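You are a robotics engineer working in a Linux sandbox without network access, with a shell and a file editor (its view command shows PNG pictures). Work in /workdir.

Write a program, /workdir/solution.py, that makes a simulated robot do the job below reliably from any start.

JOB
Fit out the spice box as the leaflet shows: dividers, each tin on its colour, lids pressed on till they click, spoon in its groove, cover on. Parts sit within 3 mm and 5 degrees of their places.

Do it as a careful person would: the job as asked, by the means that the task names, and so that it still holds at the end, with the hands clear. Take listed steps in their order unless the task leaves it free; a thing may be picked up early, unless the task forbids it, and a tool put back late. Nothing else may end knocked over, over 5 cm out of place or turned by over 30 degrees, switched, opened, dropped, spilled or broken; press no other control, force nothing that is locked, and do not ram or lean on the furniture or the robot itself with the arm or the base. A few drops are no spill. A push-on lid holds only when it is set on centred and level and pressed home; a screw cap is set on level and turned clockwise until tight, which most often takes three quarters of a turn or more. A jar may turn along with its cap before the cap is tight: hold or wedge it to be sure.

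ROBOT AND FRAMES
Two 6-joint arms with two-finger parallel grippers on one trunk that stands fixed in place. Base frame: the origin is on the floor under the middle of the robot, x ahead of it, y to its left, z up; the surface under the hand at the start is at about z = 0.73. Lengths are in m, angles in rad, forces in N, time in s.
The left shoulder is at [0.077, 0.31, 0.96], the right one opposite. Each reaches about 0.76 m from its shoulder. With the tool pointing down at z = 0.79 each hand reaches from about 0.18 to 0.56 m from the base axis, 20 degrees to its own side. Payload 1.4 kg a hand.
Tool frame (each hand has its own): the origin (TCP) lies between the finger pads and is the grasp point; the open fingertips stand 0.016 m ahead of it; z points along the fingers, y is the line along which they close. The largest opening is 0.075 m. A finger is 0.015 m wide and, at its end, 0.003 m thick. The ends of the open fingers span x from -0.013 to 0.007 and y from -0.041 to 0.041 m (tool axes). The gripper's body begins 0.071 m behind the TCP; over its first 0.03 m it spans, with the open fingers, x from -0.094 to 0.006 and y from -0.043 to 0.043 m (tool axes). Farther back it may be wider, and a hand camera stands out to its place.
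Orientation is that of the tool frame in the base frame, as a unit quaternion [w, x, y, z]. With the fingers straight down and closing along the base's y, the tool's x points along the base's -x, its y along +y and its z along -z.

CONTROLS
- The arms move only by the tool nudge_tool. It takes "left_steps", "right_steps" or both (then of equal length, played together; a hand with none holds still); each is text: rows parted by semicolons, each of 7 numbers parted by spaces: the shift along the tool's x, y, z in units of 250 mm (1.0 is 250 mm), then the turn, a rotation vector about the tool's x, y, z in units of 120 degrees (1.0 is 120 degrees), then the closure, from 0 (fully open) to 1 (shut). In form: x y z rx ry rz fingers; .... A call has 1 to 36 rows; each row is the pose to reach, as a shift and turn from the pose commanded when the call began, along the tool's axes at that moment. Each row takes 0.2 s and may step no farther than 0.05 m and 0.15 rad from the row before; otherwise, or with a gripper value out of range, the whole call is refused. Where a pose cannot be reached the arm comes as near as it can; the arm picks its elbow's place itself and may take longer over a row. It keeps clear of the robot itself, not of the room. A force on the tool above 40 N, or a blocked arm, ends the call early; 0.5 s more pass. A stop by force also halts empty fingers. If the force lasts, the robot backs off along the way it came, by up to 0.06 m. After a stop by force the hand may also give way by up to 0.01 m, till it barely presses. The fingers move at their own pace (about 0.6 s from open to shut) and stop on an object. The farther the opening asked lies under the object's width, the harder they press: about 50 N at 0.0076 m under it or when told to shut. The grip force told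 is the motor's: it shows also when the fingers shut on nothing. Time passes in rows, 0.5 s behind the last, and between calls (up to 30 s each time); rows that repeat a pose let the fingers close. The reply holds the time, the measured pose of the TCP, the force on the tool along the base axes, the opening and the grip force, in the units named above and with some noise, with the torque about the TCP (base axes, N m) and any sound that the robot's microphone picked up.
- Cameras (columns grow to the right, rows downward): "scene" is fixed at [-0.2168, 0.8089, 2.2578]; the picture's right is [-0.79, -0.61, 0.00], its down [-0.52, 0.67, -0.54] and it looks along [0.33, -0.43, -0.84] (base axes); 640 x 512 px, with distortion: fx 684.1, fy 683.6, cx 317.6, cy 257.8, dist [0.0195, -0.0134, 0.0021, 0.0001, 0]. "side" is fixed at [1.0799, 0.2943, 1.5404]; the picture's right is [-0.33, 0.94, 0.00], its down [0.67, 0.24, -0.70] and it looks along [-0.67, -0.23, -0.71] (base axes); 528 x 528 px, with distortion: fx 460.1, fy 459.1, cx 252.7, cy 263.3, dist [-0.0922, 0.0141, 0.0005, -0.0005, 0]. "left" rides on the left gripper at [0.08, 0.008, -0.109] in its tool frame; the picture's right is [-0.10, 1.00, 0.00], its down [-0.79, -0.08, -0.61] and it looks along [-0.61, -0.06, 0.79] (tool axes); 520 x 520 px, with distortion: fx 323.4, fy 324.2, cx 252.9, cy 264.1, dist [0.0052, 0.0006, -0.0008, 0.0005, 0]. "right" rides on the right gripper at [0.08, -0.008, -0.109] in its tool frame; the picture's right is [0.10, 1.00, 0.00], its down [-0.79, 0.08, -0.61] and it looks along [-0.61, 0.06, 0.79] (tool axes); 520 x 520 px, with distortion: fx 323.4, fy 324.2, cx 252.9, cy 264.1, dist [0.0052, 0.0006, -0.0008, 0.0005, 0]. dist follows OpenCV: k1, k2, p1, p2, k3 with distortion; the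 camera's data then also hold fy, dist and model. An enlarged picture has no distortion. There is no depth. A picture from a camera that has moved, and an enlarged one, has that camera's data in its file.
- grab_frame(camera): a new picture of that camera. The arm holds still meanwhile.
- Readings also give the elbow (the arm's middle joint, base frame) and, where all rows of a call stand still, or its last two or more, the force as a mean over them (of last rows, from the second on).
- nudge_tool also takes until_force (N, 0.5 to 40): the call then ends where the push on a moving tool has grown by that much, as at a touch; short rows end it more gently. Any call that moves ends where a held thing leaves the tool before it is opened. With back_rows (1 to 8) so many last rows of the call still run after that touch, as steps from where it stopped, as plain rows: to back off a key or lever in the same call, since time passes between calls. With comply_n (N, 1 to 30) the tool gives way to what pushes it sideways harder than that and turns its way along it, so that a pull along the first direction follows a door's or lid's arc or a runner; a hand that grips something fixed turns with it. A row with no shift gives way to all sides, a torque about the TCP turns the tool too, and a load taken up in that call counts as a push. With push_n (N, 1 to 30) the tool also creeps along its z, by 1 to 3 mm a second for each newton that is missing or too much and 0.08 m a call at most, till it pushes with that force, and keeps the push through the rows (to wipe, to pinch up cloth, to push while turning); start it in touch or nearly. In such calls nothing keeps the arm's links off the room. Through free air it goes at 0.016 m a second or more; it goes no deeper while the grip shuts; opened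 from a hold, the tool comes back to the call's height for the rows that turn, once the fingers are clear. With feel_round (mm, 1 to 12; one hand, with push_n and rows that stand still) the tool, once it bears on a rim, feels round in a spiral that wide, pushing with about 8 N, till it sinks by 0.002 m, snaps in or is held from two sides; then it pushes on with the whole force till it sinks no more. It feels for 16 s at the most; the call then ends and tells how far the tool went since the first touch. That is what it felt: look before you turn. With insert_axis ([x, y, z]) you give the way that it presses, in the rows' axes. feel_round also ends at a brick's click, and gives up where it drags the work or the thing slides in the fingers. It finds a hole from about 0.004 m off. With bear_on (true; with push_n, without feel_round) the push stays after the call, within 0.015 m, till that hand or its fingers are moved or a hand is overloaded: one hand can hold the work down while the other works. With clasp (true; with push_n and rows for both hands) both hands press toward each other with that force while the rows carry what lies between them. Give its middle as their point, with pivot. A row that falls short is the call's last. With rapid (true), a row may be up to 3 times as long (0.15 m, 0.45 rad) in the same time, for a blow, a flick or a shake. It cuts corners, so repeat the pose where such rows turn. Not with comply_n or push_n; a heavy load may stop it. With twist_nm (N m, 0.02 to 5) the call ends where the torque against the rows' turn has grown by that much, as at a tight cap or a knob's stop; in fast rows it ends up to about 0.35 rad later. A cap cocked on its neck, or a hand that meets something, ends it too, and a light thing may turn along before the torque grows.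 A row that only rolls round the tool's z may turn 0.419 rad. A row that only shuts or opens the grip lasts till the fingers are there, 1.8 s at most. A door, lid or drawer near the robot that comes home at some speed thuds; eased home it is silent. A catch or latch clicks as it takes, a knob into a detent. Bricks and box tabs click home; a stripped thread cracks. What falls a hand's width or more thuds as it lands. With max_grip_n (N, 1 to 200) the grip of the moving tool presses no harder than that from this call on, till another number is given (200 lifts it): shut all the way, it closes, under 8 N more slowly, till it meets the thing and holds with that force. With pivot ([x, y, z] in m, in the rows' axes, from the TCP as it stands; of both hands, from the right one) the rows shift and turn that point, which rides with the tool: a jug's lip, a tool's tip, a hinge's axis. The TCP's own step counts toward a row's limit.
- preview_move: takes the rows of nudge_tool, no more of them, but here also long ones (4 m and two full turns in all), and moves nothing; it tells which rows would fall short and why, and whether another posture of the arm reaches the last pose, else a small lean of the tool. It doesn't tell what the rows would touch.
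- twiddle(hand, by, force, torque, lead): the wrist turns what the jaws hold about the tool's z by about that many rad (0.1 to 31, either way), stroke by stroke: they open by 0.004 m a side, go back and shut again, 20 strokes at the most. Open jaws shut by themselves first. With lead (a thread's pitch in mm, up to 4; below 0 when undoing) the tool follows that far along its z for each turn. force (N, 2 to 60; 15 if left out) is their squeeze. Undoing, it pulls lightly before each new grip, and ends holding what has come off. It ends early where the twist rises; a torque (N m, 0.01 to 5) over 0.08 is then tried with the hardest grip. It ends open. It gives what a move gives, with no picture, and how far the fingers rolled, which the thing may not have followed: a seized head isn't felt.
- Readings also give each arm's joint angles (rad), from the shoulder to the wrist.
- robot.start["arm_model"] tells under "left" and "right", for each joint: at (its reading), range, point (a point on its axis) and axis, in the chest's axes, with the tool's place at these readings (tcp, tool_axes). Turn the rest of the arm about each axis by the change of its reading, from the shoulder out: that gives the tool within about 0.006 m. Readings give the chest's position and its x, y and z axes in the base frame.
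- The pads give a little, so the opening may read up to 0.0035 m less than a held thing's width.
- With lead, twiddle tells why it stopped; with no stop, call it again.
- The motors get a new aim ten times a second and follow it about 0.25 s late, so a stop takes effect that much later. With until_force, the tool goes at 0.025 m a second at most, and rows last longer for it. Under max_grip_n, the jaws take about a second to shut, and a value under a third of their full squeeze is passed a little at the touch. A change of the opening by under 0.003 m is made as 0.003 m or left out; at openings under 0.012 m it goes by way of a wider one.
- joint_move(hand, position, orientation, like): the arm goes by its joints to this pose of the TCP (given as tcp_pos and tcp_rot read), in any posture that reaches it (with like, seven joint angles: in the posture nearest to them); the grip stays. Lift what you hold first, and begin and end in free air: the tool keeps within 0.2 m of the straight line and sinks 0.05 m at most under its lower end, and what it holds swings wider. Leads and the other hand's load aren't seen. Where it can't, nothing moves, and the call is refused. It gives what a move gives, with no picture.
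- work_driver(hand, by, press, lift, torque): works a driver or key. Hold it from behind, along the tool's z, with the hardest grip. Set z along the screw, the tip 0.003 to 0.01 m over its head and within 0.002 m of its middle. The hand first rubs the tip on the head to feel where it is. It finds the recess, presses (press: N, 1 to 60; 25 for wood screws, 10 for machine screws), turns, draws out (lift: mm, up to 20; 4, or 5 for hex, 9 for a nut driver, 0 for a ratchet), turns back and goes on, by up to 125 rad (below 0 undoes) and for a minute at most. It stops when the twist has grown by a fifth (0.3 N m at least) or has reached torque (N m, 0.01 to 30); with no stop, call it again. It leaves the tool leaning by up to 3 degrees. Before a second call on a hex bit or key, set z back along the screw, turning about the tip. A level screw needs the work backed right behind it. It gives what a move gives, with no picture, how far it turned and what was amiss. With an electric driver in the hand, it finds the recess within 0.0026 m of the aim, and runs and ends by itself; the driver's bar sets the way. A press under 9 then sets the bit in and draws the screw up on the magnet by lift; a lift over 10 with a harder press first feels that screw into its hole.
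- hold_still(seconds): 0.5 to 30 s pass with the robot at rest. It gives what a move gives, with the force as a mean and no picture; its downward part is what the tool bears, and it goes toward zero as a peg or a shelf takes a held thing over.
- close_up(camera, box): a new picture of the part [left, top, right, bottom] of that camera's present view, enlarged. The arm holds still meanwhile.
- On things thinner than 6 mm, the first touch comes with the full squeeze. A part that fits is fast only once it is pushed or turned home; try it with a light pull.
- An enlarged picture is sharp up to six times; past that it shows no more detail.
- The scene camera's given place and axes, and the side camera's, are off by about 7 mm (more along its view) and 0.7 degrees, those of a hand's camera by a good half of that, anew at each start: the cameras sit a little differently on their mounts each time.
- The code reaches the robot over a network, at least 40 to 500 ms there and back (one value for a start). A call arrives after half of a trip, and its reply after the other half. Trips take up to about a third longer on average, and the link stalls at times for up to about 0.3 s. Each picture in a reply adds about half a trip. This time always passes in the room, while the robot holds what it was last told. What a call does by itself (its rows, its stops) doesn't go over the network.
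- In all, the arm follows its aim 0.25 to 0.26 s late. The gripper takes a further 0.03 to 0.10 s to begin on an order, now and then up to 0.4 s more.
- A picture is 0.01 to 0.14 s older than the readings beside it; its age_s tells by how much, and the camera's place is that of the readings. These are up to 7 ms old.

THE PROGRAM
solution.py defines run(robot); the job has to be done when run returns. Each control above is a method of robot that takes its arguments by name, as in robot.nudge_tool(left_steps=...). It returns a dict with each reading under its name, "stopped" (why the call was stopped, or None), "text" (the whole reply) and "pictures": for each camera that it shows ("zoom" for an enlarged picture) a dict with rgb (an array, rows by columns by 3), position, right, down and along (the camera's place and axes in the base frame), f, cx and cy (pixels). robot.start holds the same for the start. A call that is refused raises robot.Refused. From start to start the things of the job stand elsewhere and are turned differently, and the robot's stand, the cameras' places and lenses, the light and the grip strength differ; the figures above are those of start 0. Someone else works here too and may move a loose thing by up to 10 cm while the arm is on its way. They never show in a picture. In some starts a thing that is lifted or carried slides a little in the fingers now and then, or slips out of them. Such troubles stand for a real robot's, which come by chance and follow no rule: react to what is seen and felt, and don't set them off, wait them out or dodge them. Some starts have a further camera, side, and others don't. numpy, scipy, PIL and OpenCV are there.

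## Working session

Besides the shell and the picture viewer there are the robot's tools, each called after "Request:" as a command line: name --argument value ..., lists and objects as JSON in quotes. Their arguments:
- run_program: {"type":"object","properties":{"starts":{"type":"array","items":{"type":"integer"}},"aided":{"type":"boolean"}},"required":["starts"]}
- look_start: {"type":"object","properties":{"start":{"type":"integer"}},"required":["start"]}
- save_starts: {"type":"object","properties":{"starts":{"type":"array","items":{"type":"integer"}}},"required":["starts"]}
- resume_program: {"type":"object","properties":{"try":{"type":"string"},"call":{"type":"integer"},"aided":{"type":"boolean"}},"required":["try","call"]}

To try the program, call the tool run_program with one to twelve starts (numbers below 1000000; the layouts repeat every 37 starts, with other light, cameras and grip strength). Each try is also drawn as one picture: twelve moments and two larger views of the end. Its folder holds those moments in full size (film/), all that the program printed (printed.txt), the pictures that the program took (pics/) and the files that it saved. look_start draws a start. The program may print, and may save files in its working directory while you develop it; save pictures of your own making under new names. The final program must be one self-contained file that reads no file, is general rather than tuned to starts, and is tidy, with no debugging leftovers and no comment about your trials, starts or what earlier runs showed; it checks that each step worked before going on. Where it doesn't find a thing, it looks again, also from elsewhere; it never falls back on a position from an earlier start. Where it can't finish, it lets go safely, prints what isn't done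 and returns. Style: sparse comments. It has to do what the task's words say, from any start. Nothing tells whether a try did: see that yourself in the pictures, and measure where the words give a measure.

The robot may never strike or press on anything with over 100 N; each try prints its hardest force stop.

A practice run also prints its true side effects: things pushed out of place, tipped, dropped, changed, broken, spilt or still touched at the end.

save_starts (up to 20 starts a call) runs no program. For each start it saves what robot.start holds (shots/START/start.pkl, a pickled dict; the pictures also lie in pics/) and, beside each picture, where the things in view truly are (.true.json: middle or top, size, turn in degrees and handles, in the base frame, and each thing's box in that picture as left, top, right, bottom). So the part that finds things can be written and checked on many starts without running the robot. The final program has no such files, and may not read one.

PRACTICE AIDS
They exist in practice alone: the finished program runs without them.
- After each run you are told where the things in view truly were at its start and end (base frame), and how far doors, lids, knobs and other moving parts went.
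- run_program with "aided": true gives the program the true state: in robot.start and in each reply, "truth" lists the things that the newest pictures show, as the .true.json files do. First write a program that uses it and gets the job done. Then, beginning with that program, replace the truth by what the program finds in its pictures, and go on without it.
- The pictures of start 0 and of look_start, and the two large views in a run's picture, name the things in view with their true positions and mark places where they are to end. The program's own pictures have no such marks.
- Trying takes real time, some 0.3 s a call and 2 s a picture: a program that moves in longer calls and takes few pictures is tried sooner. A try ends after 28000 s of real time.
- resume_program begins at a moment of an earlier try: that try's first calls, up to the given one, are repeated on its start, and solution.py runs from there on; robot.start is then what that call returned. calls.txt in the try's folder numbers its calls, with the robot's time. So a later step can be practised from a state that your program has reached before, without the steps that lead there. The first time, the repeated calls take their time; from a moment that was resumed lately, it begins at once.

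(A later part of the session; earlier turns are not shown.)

```bash
cd /workdir && cat src/arm.py src/things.py
```

```text
from kin import *  #dev
from shapes import *  #dev

OPEN = 0.075
ROW = np.array([0.25] * 3 + [np.radians(120)] * 3)
MASSES = np.array([0, 1.4, 0.98, 0.46, 0.35, 0.7])
# Errors of an arm: six joint zeros, the give of four joints under load, and the place and tilt of its foot.
ERROR_MEAN = np.r_[np.radians([0, 0.26, -0.77, 0.3, 0, 0, 0.05, 0.13, 0.54, 1]), 0.002, -0.001, -0.0027, 0, -0.0145]
ERROR_SPREAD = np.r_[np.radians([0.5, 0.25, 0.3, 2.5, 2, 2.5, 0.02, 0.07, 0.1, 0.2]), 0.012, 0.004, 0.002, 0.004, 0.006]
# How far each joint may rest from its aim, held by friction.
PLAY = np.radians([0.15, 0.25, 0.3, 0.48, 0.5, 0.53])

# The plate that carries the arms.
PLATE = np.array([[-0.3, -0.46, 0.79], [0.15, 0.46, 0.86]])
# How far each joint gives under a torque, per N m.
GIVE = np.radians([0.15, 0.22, 0.32, 6.0, 6.4, 5.7])


class Trouble(Exception):
    pass


class Missing(Trouble):
    def __init__(self, thing):
        super().__init__(f"the {thing.name} is not where it was")
        self.thing = thing


def raised(T, height):
    return frame(UP * height) @ T


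class Link:
    """The robot, with its latest readings."""

    def __init__(self, robot):
        self.robot, self.last, self.sounds = robot, robot.start, ""

    def call(self, control, **arguments):
        try:
            reply = getattr(self.robot, control)(**arguments)
        except self.robot.Refused as refusal:
            raise Trouble(f"{control} was refused: {refusal}")
        if "left_tcp_pos" in reply:
            self.last = reply
        self.sounds += str(reply.get("heard") or "")
        return reply


class Arm:
    """One arm. Poses are true poses of the TCP unless they are called told."""

    def __init__(self, link, name):
        self.link, self.name = link, name
        self.chain = Chain(link.last, name)
        self.mount = MOUNT[name]
        self.errors = ERROR_MEAN.copy()
        self.aim, self.unsure = self.told(), False
        self.lens, self.skew, self.holding = None, np.eye(4), 0
        self.closure = float(np.clip(1 - self.reading("opening") / OPEN, 0, 1))

    def reading(self, what):
        return self.link.last[f"{self.name}_{what}"]

    def told(self):
        return frame(self.reading("tcp_pos"), from_quat(self.reading("tcp_rot")))

    def sensitivity(self, told):
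        """The tool's shift and turn, in base axes, for each of the arm's errors."""
        q = self.chain.joints(told)
        P, A, T = self.chain.axes(q)
        centres = np.array([P[0], (P[1] + P[2]) / 2, (P[2] + P[3]) / 2, (P[3] + P[4]) / 2, P[5],
                            apply(T, [-0.03, 0, -0.11])])
        torque = [A[i] @ np.cross(MASSES[i:] @ (centres[i:] - P[i]), -9.81 * UP) for i in range(1, 5)]
        J = np.vstack([np.cross(A, T[:3, 3] - P).T, A.T])
        tilt = np.vstack([np.cross(np.eye(3)[:2], T[:3, 3] - P[0]).T, np.eye(3)[:, :2]])
        return q, np.hstack([J, J[:, 1:5] * torque, np.eye(6)[:, :3], tilt]), np.array(torque)

    def true(self, told):
        q, _, torque = self.sensitivity(told)
        e, foot = self.errors, frame(self.chain.point[0])
        bent = q + e[:6] + np.r_[0, e[6:10] * torque, 0]
        mounting = self.skew @ foot @ twist(np.r_[e[10:], 0]) @ inv(foot)
        return mounting @ self.chain.fk(bent) @ inv(self.chain.fk(q)) @ told

    def order(self, T):
        told = T
        for _ in range(3):
            told = told @ inv(self.true(told)) @ T
        return told

    def pose(self):
        return self.true(self.told())

    def posture(self, T):
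        foot = frame(self.chain.point[0])
        return self.chain.joints(foot @ inv(foot @ twist(np.r_[self.errors[10:], 0])) @ T)

    def slack(self, T):
        q = self.posture(T)
        return min(self.chain.slack(q - self.errors[:6]), self.chain.slack(q) + 0.05)

    def span(self, T):
        """How far T is from the shoulder, seen from above."""
        return float(np.linalg.norm(T[:2, 3] - self.chain.base))

    def reaches(self, T, margin=0.06):
        return self.slack(T) > margin

    def berth(self, T, P):
        """The gap that the motors reckon between these points of the hand and the robot's plate or shoulder."""
        if T[0, 3] > 0.32:
            return 0.05
        P = apply(self.chain.fk(self.posture(T) - self.errors[:6]), P)
        shoulder = np.maximum(np.linalg.norm(P[:, :2] - self.chain.base, axis=1) - 0.045, PLATE[1, 2] - P[:, 2])
        return float(np.minimum(np.maximum(PLATE[0] - P, P - PLATE[1]).max(1), shoulder).min())

    def within_reach(self, T):
        """T, drawn in toward the shoulder or pushed out as far as it takes to reach it."""
        out = np.r_[unit(T[:2, 3] - self.chain.base), 0]
        for shift in np.r_[0, np.outer(np.arange(0.005, 0.2, 0.005), [-1, 1]).ravel()]:
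            if self.reaches(frame(out * shift) @ T):
                return frame(out * shift) @ T
        return None

    def nearest(self, T):
        T = self.within_reach(T)
        if T is None:
            raise Trouble(f"a pose is out of the {self.name} arm's reach")
        return T

    def route(self, A, B, step=0.035):
        """Poses from A to B that turn about the vertical as far as they can, so that a load stays upright."""
        w, _, _, z = to_quat(B[:3, :3] @ A[:3, :3].T)
        turn = wrap(2 * np.arctan2(z, w))
        for turn in (turn, turn - 2 * np.pi * np.sign(turn)):
            rest = rotvec(A[:3, :3].T @ rot(-UP * turn) @ B[:3, :3])
            n = int(max(np.linalg.norm(B[:3, 3] - A[:3, 3]) / step, (abs(turn) + np.linalg.norm(rest)) / 0.13)) + 1
            path = [frame(A[:3, 3] + (B[:3, 3] - A[:3, 3]) * s, rot(UP * turn * s) @ A[:3, :3] @ rot(rest * s))
                    for s in np.arange(1, n) / n]
            path = [T if self.reaches(T, 0.02) else self.within_reach(T) for T in path]
            if all(T is not None for T in path):
                return path + [B]
        raise Trouble(f"the {self.name} arm finds no way")

    def send(self, aims):
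        """Play told poses as rows."""
        rows = [self.aim]
        for T in aims:
            d = untwist(inv(rows[-1]) @ T)
            n = int(max(np.linalg.norm(d[:3]) / 0.045, np.linalg.norm(d[3:]) / 0.145)) + 1
            rows += [rows[-1] @ twist(d * k / n) for k in range(1, n + 1)]
        for first in range(1, len(rows), 36):
            part = rows[first:first + 36]
            text = "; ".join(" ".join(f"{v:.5f}" for v in [*untwist(inv(self.aim) @ T) / ROW, self.closure])
                             for T in part)
            reply = self.link.call("nudge_tool", **{f"{self.name}_steps": text})
            self.aim, short = part[-1], reply["stopped"] or "out of reach" in reply["text"]
            if short:
                __import__("devkit").note("SHORT", reply["text"].split("\n")[0][:200])  #dev
                self.aim, self.unsure = self.told(), True
            if self.reading("opening") < self.holding:
                raise Trouble(f"the {self.name} hand has lost its hold")
            if reply["stopped"]:
                raise Trouble(reply["stopped"])
            if short:
                return

    def follow(self, path):
        self.send([self.order(T) for T in path])

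    def move(self, T, step=0.035, rest=2):
        self.follow(self.route(self.true(self.aim), T, step) + [T] * rest)

    def sync(self):
        """In free air, give the aim anew where a stop or a push has left it unknown."""
        if self.unsure:
            with contextlib.suppress(Trouble):
                self.link.call("joint_move", hand=self.name, position=self.aim[:3, 3].tolist(),
                               orientation=to_quat(self.aim[:3, :3]), like=self.reading("joint angles"))
                self.unsure = False

    def shaken(self, aims, sizes):
        """Told poses with every joint swung to and fro by so many times its play."""
        swing = PLAY * [1, 0.6, -0.6, 1, 1, 1]
        return [self.chain.fk(self.chain.joints(T) + swing * size * (-1) ** (k // 2))
                for k, (T, size) in enumerate(zip(aims, sizes))]

    def wrist_turns(self, point, shift, yaw=0.0):
        """Turns of the three wrist joints that shift a point of the tool sideways and turn it about the vertical."""
        J = self.chain.jacobian(self.chain.joints(self.aim))
        J[:3] += np.cross(J[3:].T, self.aim[:3, :3] @ point).T
        return np.r_[0, 0, 0, np.linalg.solve(J[[0, 1, 5], 3:], np.r_[shift[:2], yaw])]

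    def wiggle(self, aims, point, axes, sizes):
        """Go through told poses while the wrist sways a point along two level axes and about the vertical."""
        k = np.arange(1, len(aims) + 1)
        turns = np.array([self.wrist_turns(point, axes[:3, 0]), self.wrist_turns(point, axes[:3, 1]),
                          self.wrist_turns(point, 0 * UP, 1)])
        waves = np.sin(2 * np.pi * np.outer(k, [1 / 4.3, 1 / 8, 1 / 5.5])) * sizes @ turns
        fade = np.minimum((len(aims) - k) / 6, 1)
        self.send([self.chain.fk(self.chain.joints(T) + w * f) for T, w, f in zip(aims, waves, fade)])

    def line(self, shift, step):
        n = int(np.linalg.norm(shift) / step) + 1
        return [frame(shift * k / n) @ self.aim for k in range(1, n + 1)]

    def slide(self, shift, step=0.004):
        self.send(self.line(np.asarray(shift, float), step))

    def lag(self, T):
        """T, moved out by as much as the hand trails inward on its way down."""
        return frame(0.0016 * np.r_[unit(T[:2, 3] - self.chain.base), 0]) @ T

    def descend(self, T, height):
        """Come down on T from this height, with the joints freed of their friction and their lag made up for."""
        top = self.nearest(raised(T, height))
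        path = [self.order(P) for P in self.route(self.true(self.aim), top, 0.015)]
        path += self.shaken([path[-1]] * 9, np.linspace(2.5, 0, 9))
        self.send(path + [self.order(self.lag(P)) for P in self.route(top, T, 0.005)])

    def trim(self, T, point=(0, 0, 0), level=0.0007, upright=np.inf, tries=6):
        """Bring a point of the tool to where T has it: sideways by the light wrist joints, in height by the shoulder."""
        last = np.zeros(6)
        for attempt in range(tries + 1):
            now = self.pose()
            miss = np.r_[apply(T, point) - apply(now, point), rotvec(T[:3, :3] @ now[:3, :3].T)[2]]
            high = abs(miss[2]) > upright
            if attempt == tries or (np.hypot(*miss[:2]) < level and abs(miss[3]) < 6 * level and not high):
                return miss
            q, aim = np.array(self.reading("joint angles"))[JOINTS], self.chain.joints(self.aim)
            J = self.chain.jacobian(q)
            J[:3] += np.cross(J[3:].T, now[:3, :3] @ point).T
            rows, joints = ([0, 1, 2, 3], [1, 3, 4, 5]) if high else ([0, 1, 3], [3, 4, 5])
            turn = np.zeros(6)
            turn[joints] = np.clip(np.linalg.solve(J[[0, 1, 2, 5]][np.ix_(rows, joints)], miss[rows]), -0.03, 0.03)
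            way = np.sign(turn) * (np.abs(turn) > 0.001)
            ahead = np.where(way == last, np.clip(way * (aim - q), 0.8 * PLAY, 2 * PLAY), 0.8 * PLAY)
            goal, last = np.where(way != 0, q + turn + way * ahead, aim), np.where(way != 0, way, last)
            self.send([self.chain.fk(aim + (goal - aim) * s) for s in (0.6, 1)])

    def pressing(self, aim, point, force):
        """The aim that makes a point of the tool, at rest under this aim, press straight down with this force."""
        q = self.chain.joints(aim)
        J = self.chain.jacobian(q)
        return self.chain.fk(q - GIVE * force * (J[2] + np.cross(J[3:].T, aim[:3, :3] @ point)[:, 2]))

    def grip(self, opening):
        self.closure = float(np.clip(1 - opening / OPEN, 0, 1))
        self.send([self.aim] * 2)

    def look(self, box=None):
        if box is None:
            view = self.lens = View(self.link.call("grab_frame", camera=self.name)["pictures"][self.name])
        else:
            view = View(self.link.call("close_up", camera=self.name, box=box)["pictures"]["zoom"])
        view.arm, view.opening = self, self.reading("opening")
        self.place(view)
        return view

    def zoom(self, P):
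        """An enlarged picture of the points P."""
        uv = self.lens.pixels(apply(inv(self.pose() @ self.mount), P))
        half = np.clip(np.ptp(uv, axis=0).max() / 2 + 4, 44, 250)
        centre = np.clip((uv.min(0) + uv.max(0)) / 2, half, self.lens.w - half)
        return self.look([int(v) for v in (*(centre - half), *(centre + half))])

    def place(self, view):
        """Give a view its true pose and mark what the gripper hides."""
        view.tool = self.true(view.told @ inv(MOUNT[self.name]))
        view.T = view.tool @ self.mount
        view.blocked[:] = 0
        for part in gripper_parts(view.opening):
            view.block(apply(view.tool, part), 0.02)
from find import *  #dev

RESTING = [0.02, 0.02, 0.002, 0.004, 0.004, 0.3]


def turns(count, period=2 * np.pi):
    return np.arange(count) * period / count


# For each kind of thing that is not round: the turns at which to seek its pattern, and the poses that look alike in it.
SWEEPS = {"box": (turns(60), [np.eye(4)]),
          "rack": (turns(24, np.pi), [flat(0, y, 0, yaw) for y in (0, 0.034, -0.034) for yaw in turns(2)]),
          "spoon": (turns(90), [flat(0, 0, 0, yaw) for yaw in turns(2)]),
          "cover": (turns(24, np.pi), [flat(0, 0, 0, yaw) for yaw in turns(2, np.pi)])}
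INSET = {"box": 0.02, "rack": 0.02, "cover": 0.02, "spoon": 0.0025}


class Thing:
    """Something on the table, with its pose T while that is known, and its seat in the box if it has one."""

    def __init__(self, kind, shape, pattern=None, radius=0.024, symmetry=24, seat=None, name=None):
        self.kind, self.name, self.shape, self.pattern = kind, name or kind, shape, pattern
        self.radius, self.symmetry, self.seat = radius, turns(symmetry), seat
        self.T = self.last = self.tin = None
        self.done, self.fast, self.tries, self.riders = False, False, 0, {}

    def put(self, T):
        self.T = T
        for rider, seat in self.riders.items():
            rider.put(None if T is None else T @ seat)

    def stand(self, T):
        """T without the tilt that the thing would not keep in a grip."""
        return upright(T, self.kind == "spoon")

    def carry(self, rider, T):
        self.riders[rider] = inv(self.T) @ T
        rider.put(T)

    def load(self, *without):
        """This thing and all that it carries."""
        return [self] + [t for rider in self.riders if rider not in without for t in rider.load()]

    def outline(self, *without):
        def parts(thing, T):
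            return [(thing.shape, T)] + [p for r, seat in thing.riders.items() if r not in without for p in parts(r, T @ seat)]
        return Group(parts(self, np.eye(4)))


class World:
    """The things, where they stand, and the room that they leave."""

    def __init__(self):
        self.box = Thing("box", box_shape(), FRAME_PATTERN, 0.1, 1)
        self.rack = Thing("rack", rack_shape(), RACK_PATTERN, 0.055, 1)
        self.leaflet = Thing("leaflet", leaflet_shape(), LEAFLET_PATTERN, 0.2, 1)
        self.dividers = [Thing("divider", divider_shape(0.09, (-0.03, 0.03)), None, 0.09, 2, flat(0, 0), "long divider")]
        self.dividers += [Thing("divider", divider_shape(0.06), None, 0.06, 2, flat(x, 0, 0, np.pi / 2), "short divider")
                          for x in (0.03, -0.03)]
        self.tins = [Thing("tin", tin_shape(colour), tin_pattern(colour), seat=flat(*at), name=f"{colour} tin")
                     for colour, at in SPOTS.items()]
        for tin, colour in zip(self.tins, SPOTS):
            tin.colour = colour
        self.lids = [Thing("lid", lid_shape(), LID_PATTERN) for _ in SPOTS]
        self.spoon = Thing("spoon", spoon_shape(), SPOON_PATTERN, 0.054, 1, flat(0, -0.079, 0.02))
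        self.cover = Thing("cover", cover_shape(), COVER_PATTERN, 0.13, 2, flat(0, -0.01825, 0.02))
        self.rack.riders = {d: flat(0, y, 0.006) for d, y in zip(self.dividers, (0.034, 0, -0.034))}
        self.parts = [*self.dividers, *self.tins, *self.lids, self.spoon, self.cover]
        self.things = [self.box, self.leaflet, self.rack, *self.parts]
        self.wall, self.mishaps = AREA[2], []

    def todo(self):
        return [t for t in self.parts if not t.done]

    def take(self, thing):
        for t in self.things:
            t.riders.pop(thing, None)
        thing.put(None)

    def lose(self, thing):
        if thing.T is not None:
            thing.last = thing.T[:3, 3]
        self.take(thing)

    def stow(self, thing, T):
        """Note that a thing stands at T in the box; a lid that is fast has taken its tin along."""
        if thing.fast:
            self.box.carry(thing.tin, T @ flat(0, 0, -NECK))
        (thing.tin or self.box).carry(thing, T)

    def offset(self, thing):
        return inv(self.box.T @ thing.seat) @ thing.T

    def placed(self, thing):
        """Whether a thing stands near enough to its seat; slots and the rim centre what is down in them."""
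        X = self.offset(thing)
        turned = len(thing.symmetry) < 3 and abs(wrap(yaw_of(X), 2 * np.pi / len(thing.symmetry))) > 0.065
        near = 0.004 if thing.kind in ("divider", "cover") else min(0.0021 + 0.0001 * thing.tries, 0.0028)
        return not turned and np.hypot(*X[:2, 3]) < near

    def misgiving(self, T):
        """What speaks against a pose of the tool that is like one at which something went wrong."""
        cost = 0.0
        for bad in self.mishaps:
            X = inv(bad) @ T
            tips = (np.sum(X[:3, 3] ** 2) + 0.02 ** 2 * (1 - X[1, 1] ** 2)) / 0.009 ** 2
            cost += 0.5 * np.exp(-tips) * (1 + np.exp(-(3 - np.trace(X[:3, :3])) / 0.2 ** 2))
        return cost

    def others(self, *these):
        return [t for t in self.things if t.T is not None and t not in these]

    def scene(self, *without):
        return [(t.shape, t.T) for t in self.others(self.leaflet, *without)]

    def around(self, thing, T):
        """Shapes and poses of what may hide a thing at T."""
        return [(t.shape, t.T) for t in self.others(self.leaflet, thing.tin, *thing.load())
                if np.linalg.norm(t.T[:2, 3] - T[:2, 3]) < t.radius + thing.radius + 0.1]

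    def distance(self, P, things):
        gap = np.full(len(P), 1.0)
        for t in things:
            near = np.linalg.norm(P[:, :2] - t.T[:2, 3], axis=1) < 1.5 * t.radius + 0.09
            if near.any():
                gap[near] = np.minimum(gap[near], t.shape.distance(apply(inv(t.T), P[near])))
        return gap

    def clearance(self, P, room, *ignored):
        """The least gap between points, less the room that each wants, and anything around."""
        fixed = np.minimum(P[:, 1] - self.wall - 0.01, P[:, 2] - TABLE + 0.006)
        return float(np.min(np.minimum(fixed, self.distance(P, self.others(*ignored))) - room))

    def headroom(self, T):
        """The gap between a hand at T, with what it may hold, and the leaflet or the wall."""
        P = apply(T, np.vstack([hand_points(0.075)[0][::3], lattice((-0.025,) * 3, (0.025, 0.025, 0.04), 0.03)]))
        leaflet = [] if self.leaflet.T is None else [self.leaflet]
        return float(min(self.distance(P, leaflet).min(), P[:, 1].min() - self.wall))

    def best_views(self, thing, T, views, count):
        def worth(view):
            P = apply(T, thing.shape.rows[::4, 0])
            seen = view.clear(view.project(P)) & (apply(inv(view.T), P)[:, 2] > 0.03)
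            return seen.mean() ** 2 * unit(view.T[:3, 3] - T[:3, 3])[2] / np.linalg.norm(view.T[:3, 3] - T[:3, 3])
        return [v for v in sorted(views, key=worth, reverse=True)[:count] if worth(v) > 0.05]

    def fit(self, thing, T, view, within=0.012, turn=0.08):
        """Fit a thing that stands on the table to one view."""
        sigma = np.array(RESTING)
        if len(thing.symmetry) > 2:
            sigma[5], turn = 0.001, 0
        if thing is self.spoon and within > 0.015:
            sigma[2:5] = 0.005, 0.1, 0.15
        return Fit([view], thing.outline(), T, sigma, self.around(thing, T), [within, within, 0, 0, 0, turn])

    def locate(self, thing, plan):
        """Find a thing in the plan's views; returns how sure that is, or 0 where it is not found."""
        solid = self.others(thing, self.spoon, *self.dividers)

        def taken(xy):
            P = np.column_stack([xy, np.full(len(xy), TABLE + 0.005)])
            return (self.distance(P, solid) < INSET.get(thing.kind, 0.012)) | (xy[:, 1] < self.wall)

        yaws, doubts = SWEEPS.get(thing.kind, ([0.0], [np.eye(4)]))
        sure, places = 0.0, plan.seek(thing.pattern, yaws, 3, taken=taken)
        for score, x, y, yaw in places:
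            for doubt in doubts if score > max(0.42, 0.8 * places[0][0]) else ():
                T = flat(x, y, TABLE + FLOOR * (thing is self.box), yaw) @ doubt
                fits = [self.fit(thing, T, view, 0.018, 0.12) for view in self.best_views(thing, T, plan.views, 2)]
                fits = [f for f in fits if f.count > 12]
                if fits and score * np.mean([f.support for f in fits]) > sure:
                    sure, best = score * np.mean([f.support for f in fits]), max(fits, key=lambda f: f.support * f.count ** 0.5)
        thing.sure = sure  #dev
        if sure < 0.2:
            return 0.0
        again = self.fit(thing, thing.stand(best.T), best.traces[0].view, 0.018, 0.04)
        thing.put(thing.stand(max(best, again, key=lambda f: f.support).T))
        return sure

    def find_room(self, views):
        """Find the leaflet, and the wall where the table ends on the right."""
        plan = Plan(views, (*AREA[:1], 0.95, -0.7, 0.6), 0.008, 0.25)
        _, x, y, yaw = plan.seek(LEAFLET_PATTERN, np.linspace(-0.6, 0.6, 31))[0]
        self.leaflet.put(flat(x, y, TABLE, yaw))
        rows = (plan.xy[:, 0, 0] > 0.3) & (plan.xy[:, 0, 0] < 0.7)
        wood = np.percentile(plan.layer("table", 0.0)[rows], 70, axis=0) > 0.5
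        self.wall = plan.xy[0, np.argmax(wood), 1]
```

```bash
cd /workdir && cat src/fit.py src/shapes.py
```

```text
from core import *  #dev

ANY, SKIP = np.zeros(3), np.full(3, np.nan)
LIGHTER = unit([1, 1, 1])
WARMER = unit([0.55, 0.2, -0.75])


class Shape:
    """A thing's edges and solids in its own frame.

    An edge has a face on its left and one on its right, and an expected change of log colour:
    `rim` from the thing to what lies behind it, `crease` from the left face to the right one.
    """

    def __init__(self):
        self.rows = np.zeros((0, 7, 3))
        self.walls, self.blocks, self.drums = [], [], []
        self.trust = 1.0

    def add(self, *columns):
        self.rows = np.concatenate([self.rows, np.stack(np.broadcast_arrays(*columns, self.trust), 1)])

    def line(self, a, b, left=UP, right=UP, rim=SKIP, crease=SKIP, step=0.004):
        a, b = np.asarray(a, float), np.asarray(b, float)
        n = max(2, round(np.linalg.norm(b - a) / step))
        self.add(a + np.outer((np.arange(n) + 0.5) / n, b - a), unit(b - a), left, right, rim, crease)

    def outline(self, corners, z, rim=SKIP, crease=SKIP, face="top", step=0.004):
        """A level polygon, anticlockwise: a solid's top or foot, a hole's mouth, or paint."""
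        for a, b in zip(corners, np.roll(corners, -1, 0)):
            a, b = np.r_[a, z], np.r_[b, z]
            self.line(a, b, *self.faces(face, unit(np.cross(b - a, UP))), rim, crease, step)

    def corners(self, corners, z0, z1, rim):
        """The upright edges of a prism, where they stand against what lies behind it."""
        sides = unit(np.cross(np.insert(np.roll(corners, -1, 0) - corners, 2, 0, 1), UP))
        for at, before, after in zip(corners, np.roll(sides, 1, 0), sides):
            self.line(np.r_[at, z0], np.r_[at, z1], before, after, rim, step=0.002)

    def ring(self, r, z, rim=SKIP, crease=SKIP, face="top", at=(0, 0), n=48):
        a = np.linspace(0, 2 * np.pi, n, endpoint=False)
        out = np.column_stack([np.cos(a), np.sin(a), 0 * a])
        self.add(np.r_[at, z] + r * out, np.cross(UP, out), *self.faces(face, out), rim, crease)

    @staticmethod
    def faces(face, out):
        slope = 0.8 * out + 0.6 * UP
        return {"top": (UP, out), "foot": (out, -UP), "mouth": (-out, UP), "paint": (UP, UP), "band": (out, out),
                "above slope": (UP, slope), "below slope": (slope, out)}[face]

    def block(self, low, high):
        self.blocks.append((low, high))

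    def edges(self, eye):
        """Points, tangents, expected contrasts and weights of the edges that face the eye."""
        P, D, left, right, rim, crease, trust = self.rows.transpose(1, 0, 2)
        look = unit(eye - P)
        a, b = np.sum(left * look, 1, keepdims=True), np.sum(right * look, 1, keepdims=True)
        want = np.where((a > 0) & (b > 0), crease, np.where(a > 0, rim, -rim))
        ok = (np.maximum(a, b)[:, 0] > 0.12) & ~np.isnan(want[:, 0])
        parts = [(P[ok], D[ok], want[ok], trust[ok, 0])]
        for r, z0, z1, rim in self.walls:
            far = np.hypot(*eye[:2])
            for side in (1, -1) if far > 1.5 * r else ():
                a = np.arctan2(eye[1], eye[0]) + side * np.arccos(r / far)
                P = np.array([[r * np.cos(a), r * np.sin(a), z] for z in np.arange(z0, z1, 0.0015)])
                parts.append((P, np.tile(side * UP, (len(P), 1)), np.tile(rim, (len(P), 1)), np.ones(len(P))))
        return [np.concatenate(c) for c in zip(*parts)]

    def hides(self, eye, P, grow=0.0):
        """Which of the points P lie behind one of the solids."""
        d = P - eye
        d = np.where(np.abs(d) < 1e-9, 1e-9, d)
        end = 1 - 0.0003 / np.linalg.norm(d, axis=1)
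        hidden = np.zeros(len(P), bool)
        for low, high in self.blocks:
            t0, t1 = (np.subtract(low, grow) - eye) / d, (np.add(high, grow) - eye) / d
            hidden |= np.maximum(np.minimum(t0, t1).max(1), 0) < np.minimum(np.maximum(t0, t1).min(1), end)
        for r, z0, z1 in self.drums:
            a, b = np.sum(d[:, :2] ** 2, 1), d[:, :2] @ eye[:2]
            root = np.sqrt(np.maximum(b * b - a * (eye[:2] @ eye[:2] - (r + grow) ** 2), 0))
            t0, t1 = (z0 - grow - eye[2]) / d[:, 2], (z1 + grow - eye[2]) / d[:, 2]
            enter = np.maximum((-b - root) / a, np.minimum(t0, t1))
            hidden |= np.maximum(enter, 0) < np.minimum(np.minimum((-b + root) / a, np.maximum(t0, t1)), end)
        return hidden

    def distance(self, P):
        """How far each of the points P lies outside the solids."""
        gaps = [np.maximum(low - P, P - high) for low, high in self.blocks]
        gaps += [np.column_stack([np.hypot(P[:, 0], P[:, 1]) - r, np.maximum(z0 - P[:, 2], P[:, 2] - z1)])
                 for r, z0, z1 in self.drums]
        return np.min([np.linalg.norm(np.maximum(g, 0), axis=1) + np.minimum(g.max(1), 0) for g in gaps], 0)


class Group:
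    """Shapes that keep their poses to each other."""

    def __init__(self, parts):
        self.parts = parts

    def edges(self, eye):
        found = []
        for shape, T in self.parts:
            P, D, want, trust = shape.edges(apply(inv(T), eye))
            found.append((apply(T, P), D @ T[:3, :3].T, want, trust))
        return [np.concatenate(c) for c in zip(*found)]

    def hides(self, eye, P, grow=0.0):
        return np.any([shape.hides(apply(inv(T), eye), apply(inv(T), P), grow) for shape, T in self.parts], 0)


class Trace:
    """A shape's visible edges in one view, with the picture's contrast across each of them."""

    def __init__(self, view, shape, T, others, reach):
        self.view = view
        eye = apply(inv(T), view.T[:3, 3])
        P, D, want, trust = shape.edges(eye)
        W = apply(T, P)
        ok = (apply(inv(view.T), W)[:, 2] > 0.02) & view.clear(view.project(W)) & ~shape.hides(eye, P, -0.0001)
        for other, pose in others:
            ok[ok] = ~other.hides(apply(inv(pose), view.T[:3, 3]), apply(inv(pose), W[ok]), 0.001)
        along = view.project(apply(T, P + 1e-4 * D)) - view.project(W)
        scale = view.f[0] / np.linalg.norm(P - eye, axis=1)
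        ok &= np.linalg.norm(along, axis=1) > 2e-5 * scale
        self.P, self.trust, self.scale, want, along = P[ok], trust[ok], scale[ok], want[ok], unit(along[ok])
        self.uv, self.normal = view.project(W[ok]), np.column_stack([-along[:, 1], along[:, 0]])
        if not ok.any():
            return
        self.span = int(np.clip(reach * np.median(self.scale), 3, 70))
        self.steps = np.arange(-self.span, self.span + 1.0)
        at = self.uv[:, None] + self.normal[:, None] * np.arange(-self.span - 2, self.span + 3)[:, None]
        strip = sum(view.sample(at + k * along[:, None]) for k in (-1.5, -0.5, 0.5, 1.5)) / 4
        self.slope = strip[:, 2:] - strip[:, :-2]
        logs = np.log(strip + 12)
        change = logs[:, 3:-1] - logs[:, 1:-3]
        score = np.where(want.any(1)[:, None], np.einsum("nsc,nc->ns", change, want), np.linalg.norm(change, axis=2))
        self.score = np.maximum(score, 0) * view.clear(at[:, 2:-2])

    def jacobian(self, T):
        """How each edge moves across itself, in pixels, with a twist of the thing."""
        C = inv(self.view.T) @ T
        X, n = apply(C, self.P), self.normal * self.view.f
        g = np.column_stack([n, -np.sum(n * X[:, :2], 1) / X[:, 2]]) / X[:, 2:] @ C[:3, :3]
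        return np.hstack([g, np.cross(self.P, g)])

    def match(self, faint):
        s, i = self.score, np.arange(len(self.P))
        peak = (s >= np.roll(s, 1, 1)) & (s >= np.roll(s, -1, 1)) & (s > faint)
        best = np.argmax(peak * s ** 0.5 * np.exp(-1.5 * (self.steps / self.span) ** 2), 1)
        self.found = peak[i, best] & (np.abs(self.steps[best]) < self.span)
        line = np.einsum("nsc,nc->ns", self.slope, unit(self.slope[i, best + 1]))
        a, b, c = line[i, best], line[i, best + 1], line[i, best + 2]
        fine = np.clip(0.5 * (c - a) / np.maximum(2 * b - a - c, 1e-3), -0.8, 0.8)
        self.seen = self.uv + self.normal * (self.steps[best] + fine)[:, None]
        self.weight = self.found * self.trust * np.minimum(s[i, best] / (3 * faint), 1)

    def miss(self, T):
        return np.sum((self.seen - self.view.project(apply(T, self.P))) * self.normal, 1)


class Fit:
    """The pose T that lays a shape's edges on those in the views, near a guess.

    The guess's spread `sigma` and the range to `search` are twists of the frame `about`, given in the shape's.
    """

    def __init__(self, views, shape, guess, sigma, others=(), search=None, reach=(0.003, 0.0015, 0.001), faint=0.05,
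                 about=np.eye(4)):
        R = about[:3, :3]
        self.basis = np.block([[R, np.cross(about[:3, 3], R.T).T], [0 * R, R]])
        self.T, self.support, self.count, self.info = guess, 0.0, 0, np.zeros((6, 6))
        self.look = lambda r: [t for t in (Trace(v, shape, self.T, others, r) for v in views) if len(t.P)]
        if search is not None:
            self.search(np.asarray(search, float))
        prior = np.linalg.inv(self.basis * np.square(sigma) @ self.basis.T)
        for r in reach:
            self.traces = self.look(r)
            if not self.traces:
                self.support = self.count = 0
                return
            for t in self.traces:
                t.match(faint)
            weight = np.concatenate([t.weight for t in self.traces])
            span = np.concatenate([np.full(len(t.P), t.span) for t in self.traces])
            J = np.vstack([t.jacobian(self.T) for t in self.traces])
            for soft in (0.4, 0.3, 0.2, 0.15, 0.15):
                miss = np.concatenate([t.miss(self.T) for t in self.traces])
                w = weight / (1 + (miss / (soft * span)) ** 2) ** 2
                self.info = (J.T * w) @ J
                pull = (J.T * w) @ miss - prior @ untwist(inv(guess) @ self.T)
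                self.T = self.T @ twist(np.linalg.solve(self.info + prior, pull))
        self.good = (weight > 0) & (np.abs(miss) < np.maximum(0.3 * span, 0.9))
        self.support, self.count = self.good.mean(), int(self.good.sum())
        self.spread = np.sqrt(np.diag(np.linalg.inv(self.info + prior)))

    def search(self, half):
        """Move to the best pose on a grid of this half width in each of the six freedoms."""
        traces = self.look(0.001)
        if not traces:
            return
        lever = np.r_[1, 1, 1, np.full(3, max(np.linalg.norm(t.P, axis=1).max() for t in traces))]
        used = np.count_nonzero(half)
        cell = max((np.prod(2 * (half * lever)[half > 0]) / 6000) ** (1 / used), 0.0005)
        axes = [np.linspace(-h, h, 1 + 2 * int(np.ceil(h * k / cell))) for h, k in zip(half, lever)]
        grid = np.stack(np.meshgrid(*axes), -1).reshape(-1, 6).astype(np.float32)
        total = np.zeros(len(grid))
        for t in self.look(np.linalg.norm(half * lever) + 0.001):
            score = (t.score / (t.score + 0.2)).astype(np.float32)
            wide = int(cell * np.median(t.scale) / 2)
            score = cv2.dilate(score, np.ones((1, 2 * wide + 1), np.uint8))
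            score = np.pad(score, ((0, 0), (1, 1)))
            J = (t.jacobian(self.T) @ self.basis).astype(np.float32)
            for i in range(len(J)):
                total += score[i, np.clip(grid @ J[i] + t.span + 1.5, 0, 2 * t.span + 2).astype(int)]
        best = np.argmax(total * (1 - 0.03 * np.sum((grid / np.maximum(half, 1e-9)) ** 2, 1)))
        self.T = self.T @ twist(self.basis @ grid[best])
from fit import *  #dev
from tones import *  #dev

TABLE = 0.73
FLOOR = 0.01
NECK = 0.035
SPOTS = {"red": (0.06, 0.03), "yellow": (0.0, 0.03), "green": (-0.06, 0.03),
         "blue": (0.06, -0.03), "black": (0.0, -0.03), "purple": (-0.06, -0.03)}
FINGER = np.array([[6.3, 23.5, -52.4], [5.5, 7.7, -12.4], [5.4, 2.9, 15.2], [4.4, 0.5, 15.7],
                   [-6.1, 0.5, 15.7], [-18.9, 0.45, 1.25], [-54, 2.7, -38.6]]) / 1000


def finger_shape(opening):
    s = Shape()
    for side in (1, -1):
        V = ((FINGER + [0, opening / 2, 0]) * [1, side, 1])[::side]
        for a, b in zip(V, V[1:]):
            s.line(a, b, [1, 0, 0], [1, 0, 0], crease=LIGHTER, step=0.0012 if max(a[2], b[2]) > 0.01 else 0.003)
    return s


def gripper_parts(opening):
    """Convex sets of points, in the tool's frame, that hold the fingers and the gripper's body."""
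    parts = [np.array([[x, y, z] for x in (-0.09, 0.006) for y in (-0.05, 0.05) for z in (-0.069, -0.11)])]
    for side in (1, -1):
        V = np.vstack([FINGER, [[0.007, 0.002, -0.07], [0.007, 0.025, -0.07], [-0.07, 0.025, -0.07],
                                [-0.07, 0.002, -0.07], [0.0055, 0, -0.0124], [-0.031, 0, -0.0124]]])
        V = (V + [0, opening / 2, 0]) * [1, side, 1]
        parts += [V[V[:, 2] > -0.013], V[V[:, 2] < -0.012]]
    return parts


@functools.cache
def hand_points(opening):
    """Points on the hand in the tool's frame, and how much room each one wants."""
    z = np.r_[15.7, 13:-12:-3, -16:-71:-9] / 1000
    back = np.interp(-z, -FINGER[4:, 2], FINGER[4:, 0])
    thick = np.interp(-z, -FINGER[2::-1, 2], FINGER[2::-1, 1])
    finger = np.array([[0.0055 + (b - 0.0055) * s, opening / 2 + t * k, h]
                       for h, b, t in zip(z, back, thick) for s in np.linspace(0, 1, 5) for k in (0, 1)])
    body = np.vstack([lattice((-0.094, -0.045, -0.2), (0.006, 0.045, -0.071), 0.022),
                      lattice((0.03, -0.03, -0.15), (0.1, 0.03, -0.1), 0.022)])
    finger = np.vstack([finger, lattice((-0.08, opening / 2, -0.08), (0, opening / 2 + 0.022, -0.065), 0.022)])
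    P = np.vstack([finger, finger * [1, -1, 1], body])
    return P, np.clip(-0.1 * P[:, 2], 0, 0.01)


def lattice(low, high, step):
    axes = [np.linspace(a, b, int((b - a) / step + 1.5)) for a, b in zip(low, high)]
    return np.stack(np.meshgrid(*axes), -1).reshape(-1, len(axes))


def oblong(x0, x1, y0, y1):
    return np.array([[x0, y0], [x1, y0], [x1, y1], [x0, y1]])


def contrast(inside, outside):
    """The direction of the change in log colour from one material to another."""
    a, b, light = np.subtract(MATERIALS[outside][:3], MATERIALS[inside][:3])
    return unit([light + a, light, light + b])


def box_shape():
    """The box, from the middle of its six spots on its floor."""
    s = Shape()
    s.trust = 3
    for colour, at in SPOTS.items():
        s.ring(0.0227, 0, crease=contrast(colour, "table"), face="paint", at=at, n=28)
    s.trust = 1
    s.outline(oblong(-0.0878, 0.0878, -0.0578, 0.0578), 0, crease=-LIGHTER, face="paint")
    s.trust = 0.3
    s.outline(oblong(-0.0877, 0.0877, -0.0578, 0.0578), 0.028, rim=LIGHTER, crease=LIGHTER, face="mouth")
    s.outline(oblong(-0.0621, 0.0621, -0.0943, -0.064), 0.028, rim=ANY, crease=LIGHTER, face="mouth")
    lip, shoulder = oblong(-0.0932, 0.0932, -0.0998, 0.0632), oblong(-0.0994, 0.0994, -0.106, 0.0694)
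    s.outline(lip, 0.027, crease=-LIGHTER)
    s.trust = 0.6
    s.outline(lip, 0.0278, rim=LIGHTER, face="above slope")
    s.outline(shoulder, 0.02, rim=LIGHTER, crease=-LIGHTER, face="below slope")
    s.outline(shoulder, -FLOOR, rim=LIGHTER, face="foot")
    s.corners(shoulder, -FLOOR, 0.019, LIGHTER)
    for x0, x1, y0, y1, z in [(-93, -88, -99.5, 63, 27.5), (88, 93, -99.5, 63, 27.5),
                              (-93, 93, 58, 63, 27.5), (-93, 93, -64, -58, 27.5),
                              (-93, 93, -99.5, -94.5, 27.5), (-99, -93, -106, 69, 20),
                              (93, 99, -106, 69, 20), (-99, 99, 63, 69, 20),
                              (-99, 99, -106, -94.5, 20), (-99, 99, -106, 69, 0)]:
        s.block(np.array([x0, y0, -10]) / 1000, np.array([x1, y1, z]) / 1000)
    return s


def tin_shape(colour):
    s = Shape()
    label = LIGHTER if colour == "black" else contrast(colour, "table")
    s.ring(0.02367, 0.0075, crease=label, face="band", n=36)
    s.ring(0.02367, 0.0315, crease=-label, face="band", n=36)
    s.walls.append((0.02367, 0.008, 0.03, label))
    s.ring(0.0212, 0.042, crease=LIGHTER, rim=-LIGHTER, face="mouth")
    s.ring(0.02236, 0.042, rim=ANY, crease=ANY)
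    s.drums += [(0.022, 0, 0.0417), (0.0234, 0, 0.0345)]
    return s


def lid_shape():
    s = Shape()
    s.ring(0.02456, 0.0085, rim=WARMER, crease=-LIGHTER, n=80)
    s.ring(0.00715, 0.0233, rim=LIGHTER, n=24)
    s.ring(0.006, 0.0085, rim=LIGHTER, face="foot", n=16)
    s.walls.append((0.00715, 0.018, 0.023, LIGHTER))
    s.drums += [(0.0056, 0.008, 0.017), (0.007, 0.017, 0.023), (0.0245, 0, 0.0082)]
    return s


def divider_shape(half, notches=()):
    """A divider, from the middle of its lower edge; without notches on top it has one below."""
    s, foot = Shape(), oblong(-half, half, -0.0024, 0.0024)
    ends = [-half, *(x + dx for x in notches for dx in (-0.003, 0.003)), half]
    for x0, x1 in zip(ends[::2], ends[1::2]):
        s.outline(oblong(x0 + 0.0002, x1 - 0.0002, -0.0024, 0.0024), 0.0258, rim=ANY, crease=-LIGHTER, step=0.0015)
    s.outline(foot, 0.0002, rim=ANY, face="foot", step=0.003)
    s.corners(foot, 0.001, 0.025, ANY)
    low = 0.014 if notches else 0.001
    for x, side in itertools.product(ends[1:-1] or (-0.003, 0.003), (1, -1)):
        s.line((x, side * 0.0024, low), (x, side * 0.0024, low + 0.011), (0, side, 0), (0, side, 0), crease=ANY, step=0.0015)
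    s.block((-half + 0.0005, -0.0021, 0.0005), (half - 0.0005, 0.0021, 0.0255))
    return s


def rack_shape():
    s = Shape()
    s.outline(oblong(-0.054, 0.054, -0.0475, 0.0475), 0.006, rim=contrast("brown", "table"))
    for x0, x1 in ((-0.0475, -0.0365), (0.0365, 0.0475)):
        for y0, y1 in ((-0.0475, -0.0375), (-0.0305, -0.0035), (0.0035, 0.0305), (0.0375, 0.0475)):
            s.outline(oblong(x0, x1, y0, y1), 0.016, crease=-LIGHTER, rim=ANY)
            s.block((x0 + 0.001, y0 + 0.001, 0), (x1 - 0.001, y1 - 0.001, 0.015))
    s.block((-0.053, -0.0465, 0), (0.053, 0.0465, 0.005))
    return s


def spoon_shape():
    """The spoon, from the middle of its length, with its bowl toward +x."""
    s = Shape()
    handle = [[0.023, 0.00237, 0.0034], [-0.0538, 0.00424, 0.0025], [-0.0538, -0.00424, 0.0025], [0.023, -0.00237, 0.0034]]
    for a, b in zip(handle, handle[1:]):
        s.line(a, b, crease=WARMER, step=0.002)
    a = np.linspace(-2.8, 2.8, 36)
    s.add(np.column_stack([0.0383 + 0.0152 * np.cos(a), 0.01055 * np.sin(a), 0.0062 + 0 * a]),
          unit(np.column_stack([-0.0152 * np.sin(a), 0.01055 * np.cos(a), 0 * a])), UP, UP, SKIP, WARMER)
    s.block((-0.054, -0.004, 0), (0.023, 0.004, 0.002))
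    s.block((0.025, -0.009, 0), (0.052, 0.009, 0.003))
    return s


def cover_shape():
    s = Shape()
    foot, gold = oblong(-0.0995, 0.0995, -0.08775, 0.08775), contrast("brass", "brown")
    s.outline(foot, 0, rim=LIGHTER, face="foot")
    s.corners(foot, 0, 0.049, LIGHTER)
    s.outline(oblong(-0.0991, 0.0991, -0.08735, 0.08735), 0.05, rim=LIGHTER)
    s.outline(oblong(-0.088, 0.088, -0.07625, 0.07625), 0.05, crease=gold, face="paint")
    s.outline(oblong(-0.0858, 0.0858, -0.07405, 0.07405), 0.05, crease=-gold, face="paint")
    s.ring(0.0141, 0.0517, crease=gold, face="paint", n=24)
    s.ring(0.0098, 0.0746, rim=ANY, n=24)
    s.drums += [(0.007, 0.05, 0.066), (0.0108, 0.066, 0.0725)]
    s.block((-0.099, -0.087, 0), (0.099, 0.087, 0.0495))
    return s


def leaflet_shape():
    """The leaning leaflet and its stand as steps, from the middle of its lower edge."""
    s = Shape()
    for z in np.arange(0, 0.26, 0.02):
        s.block((0.577 * z, -0.215, 0), (0.25, 0.215, z + 0.02))
    return s
```

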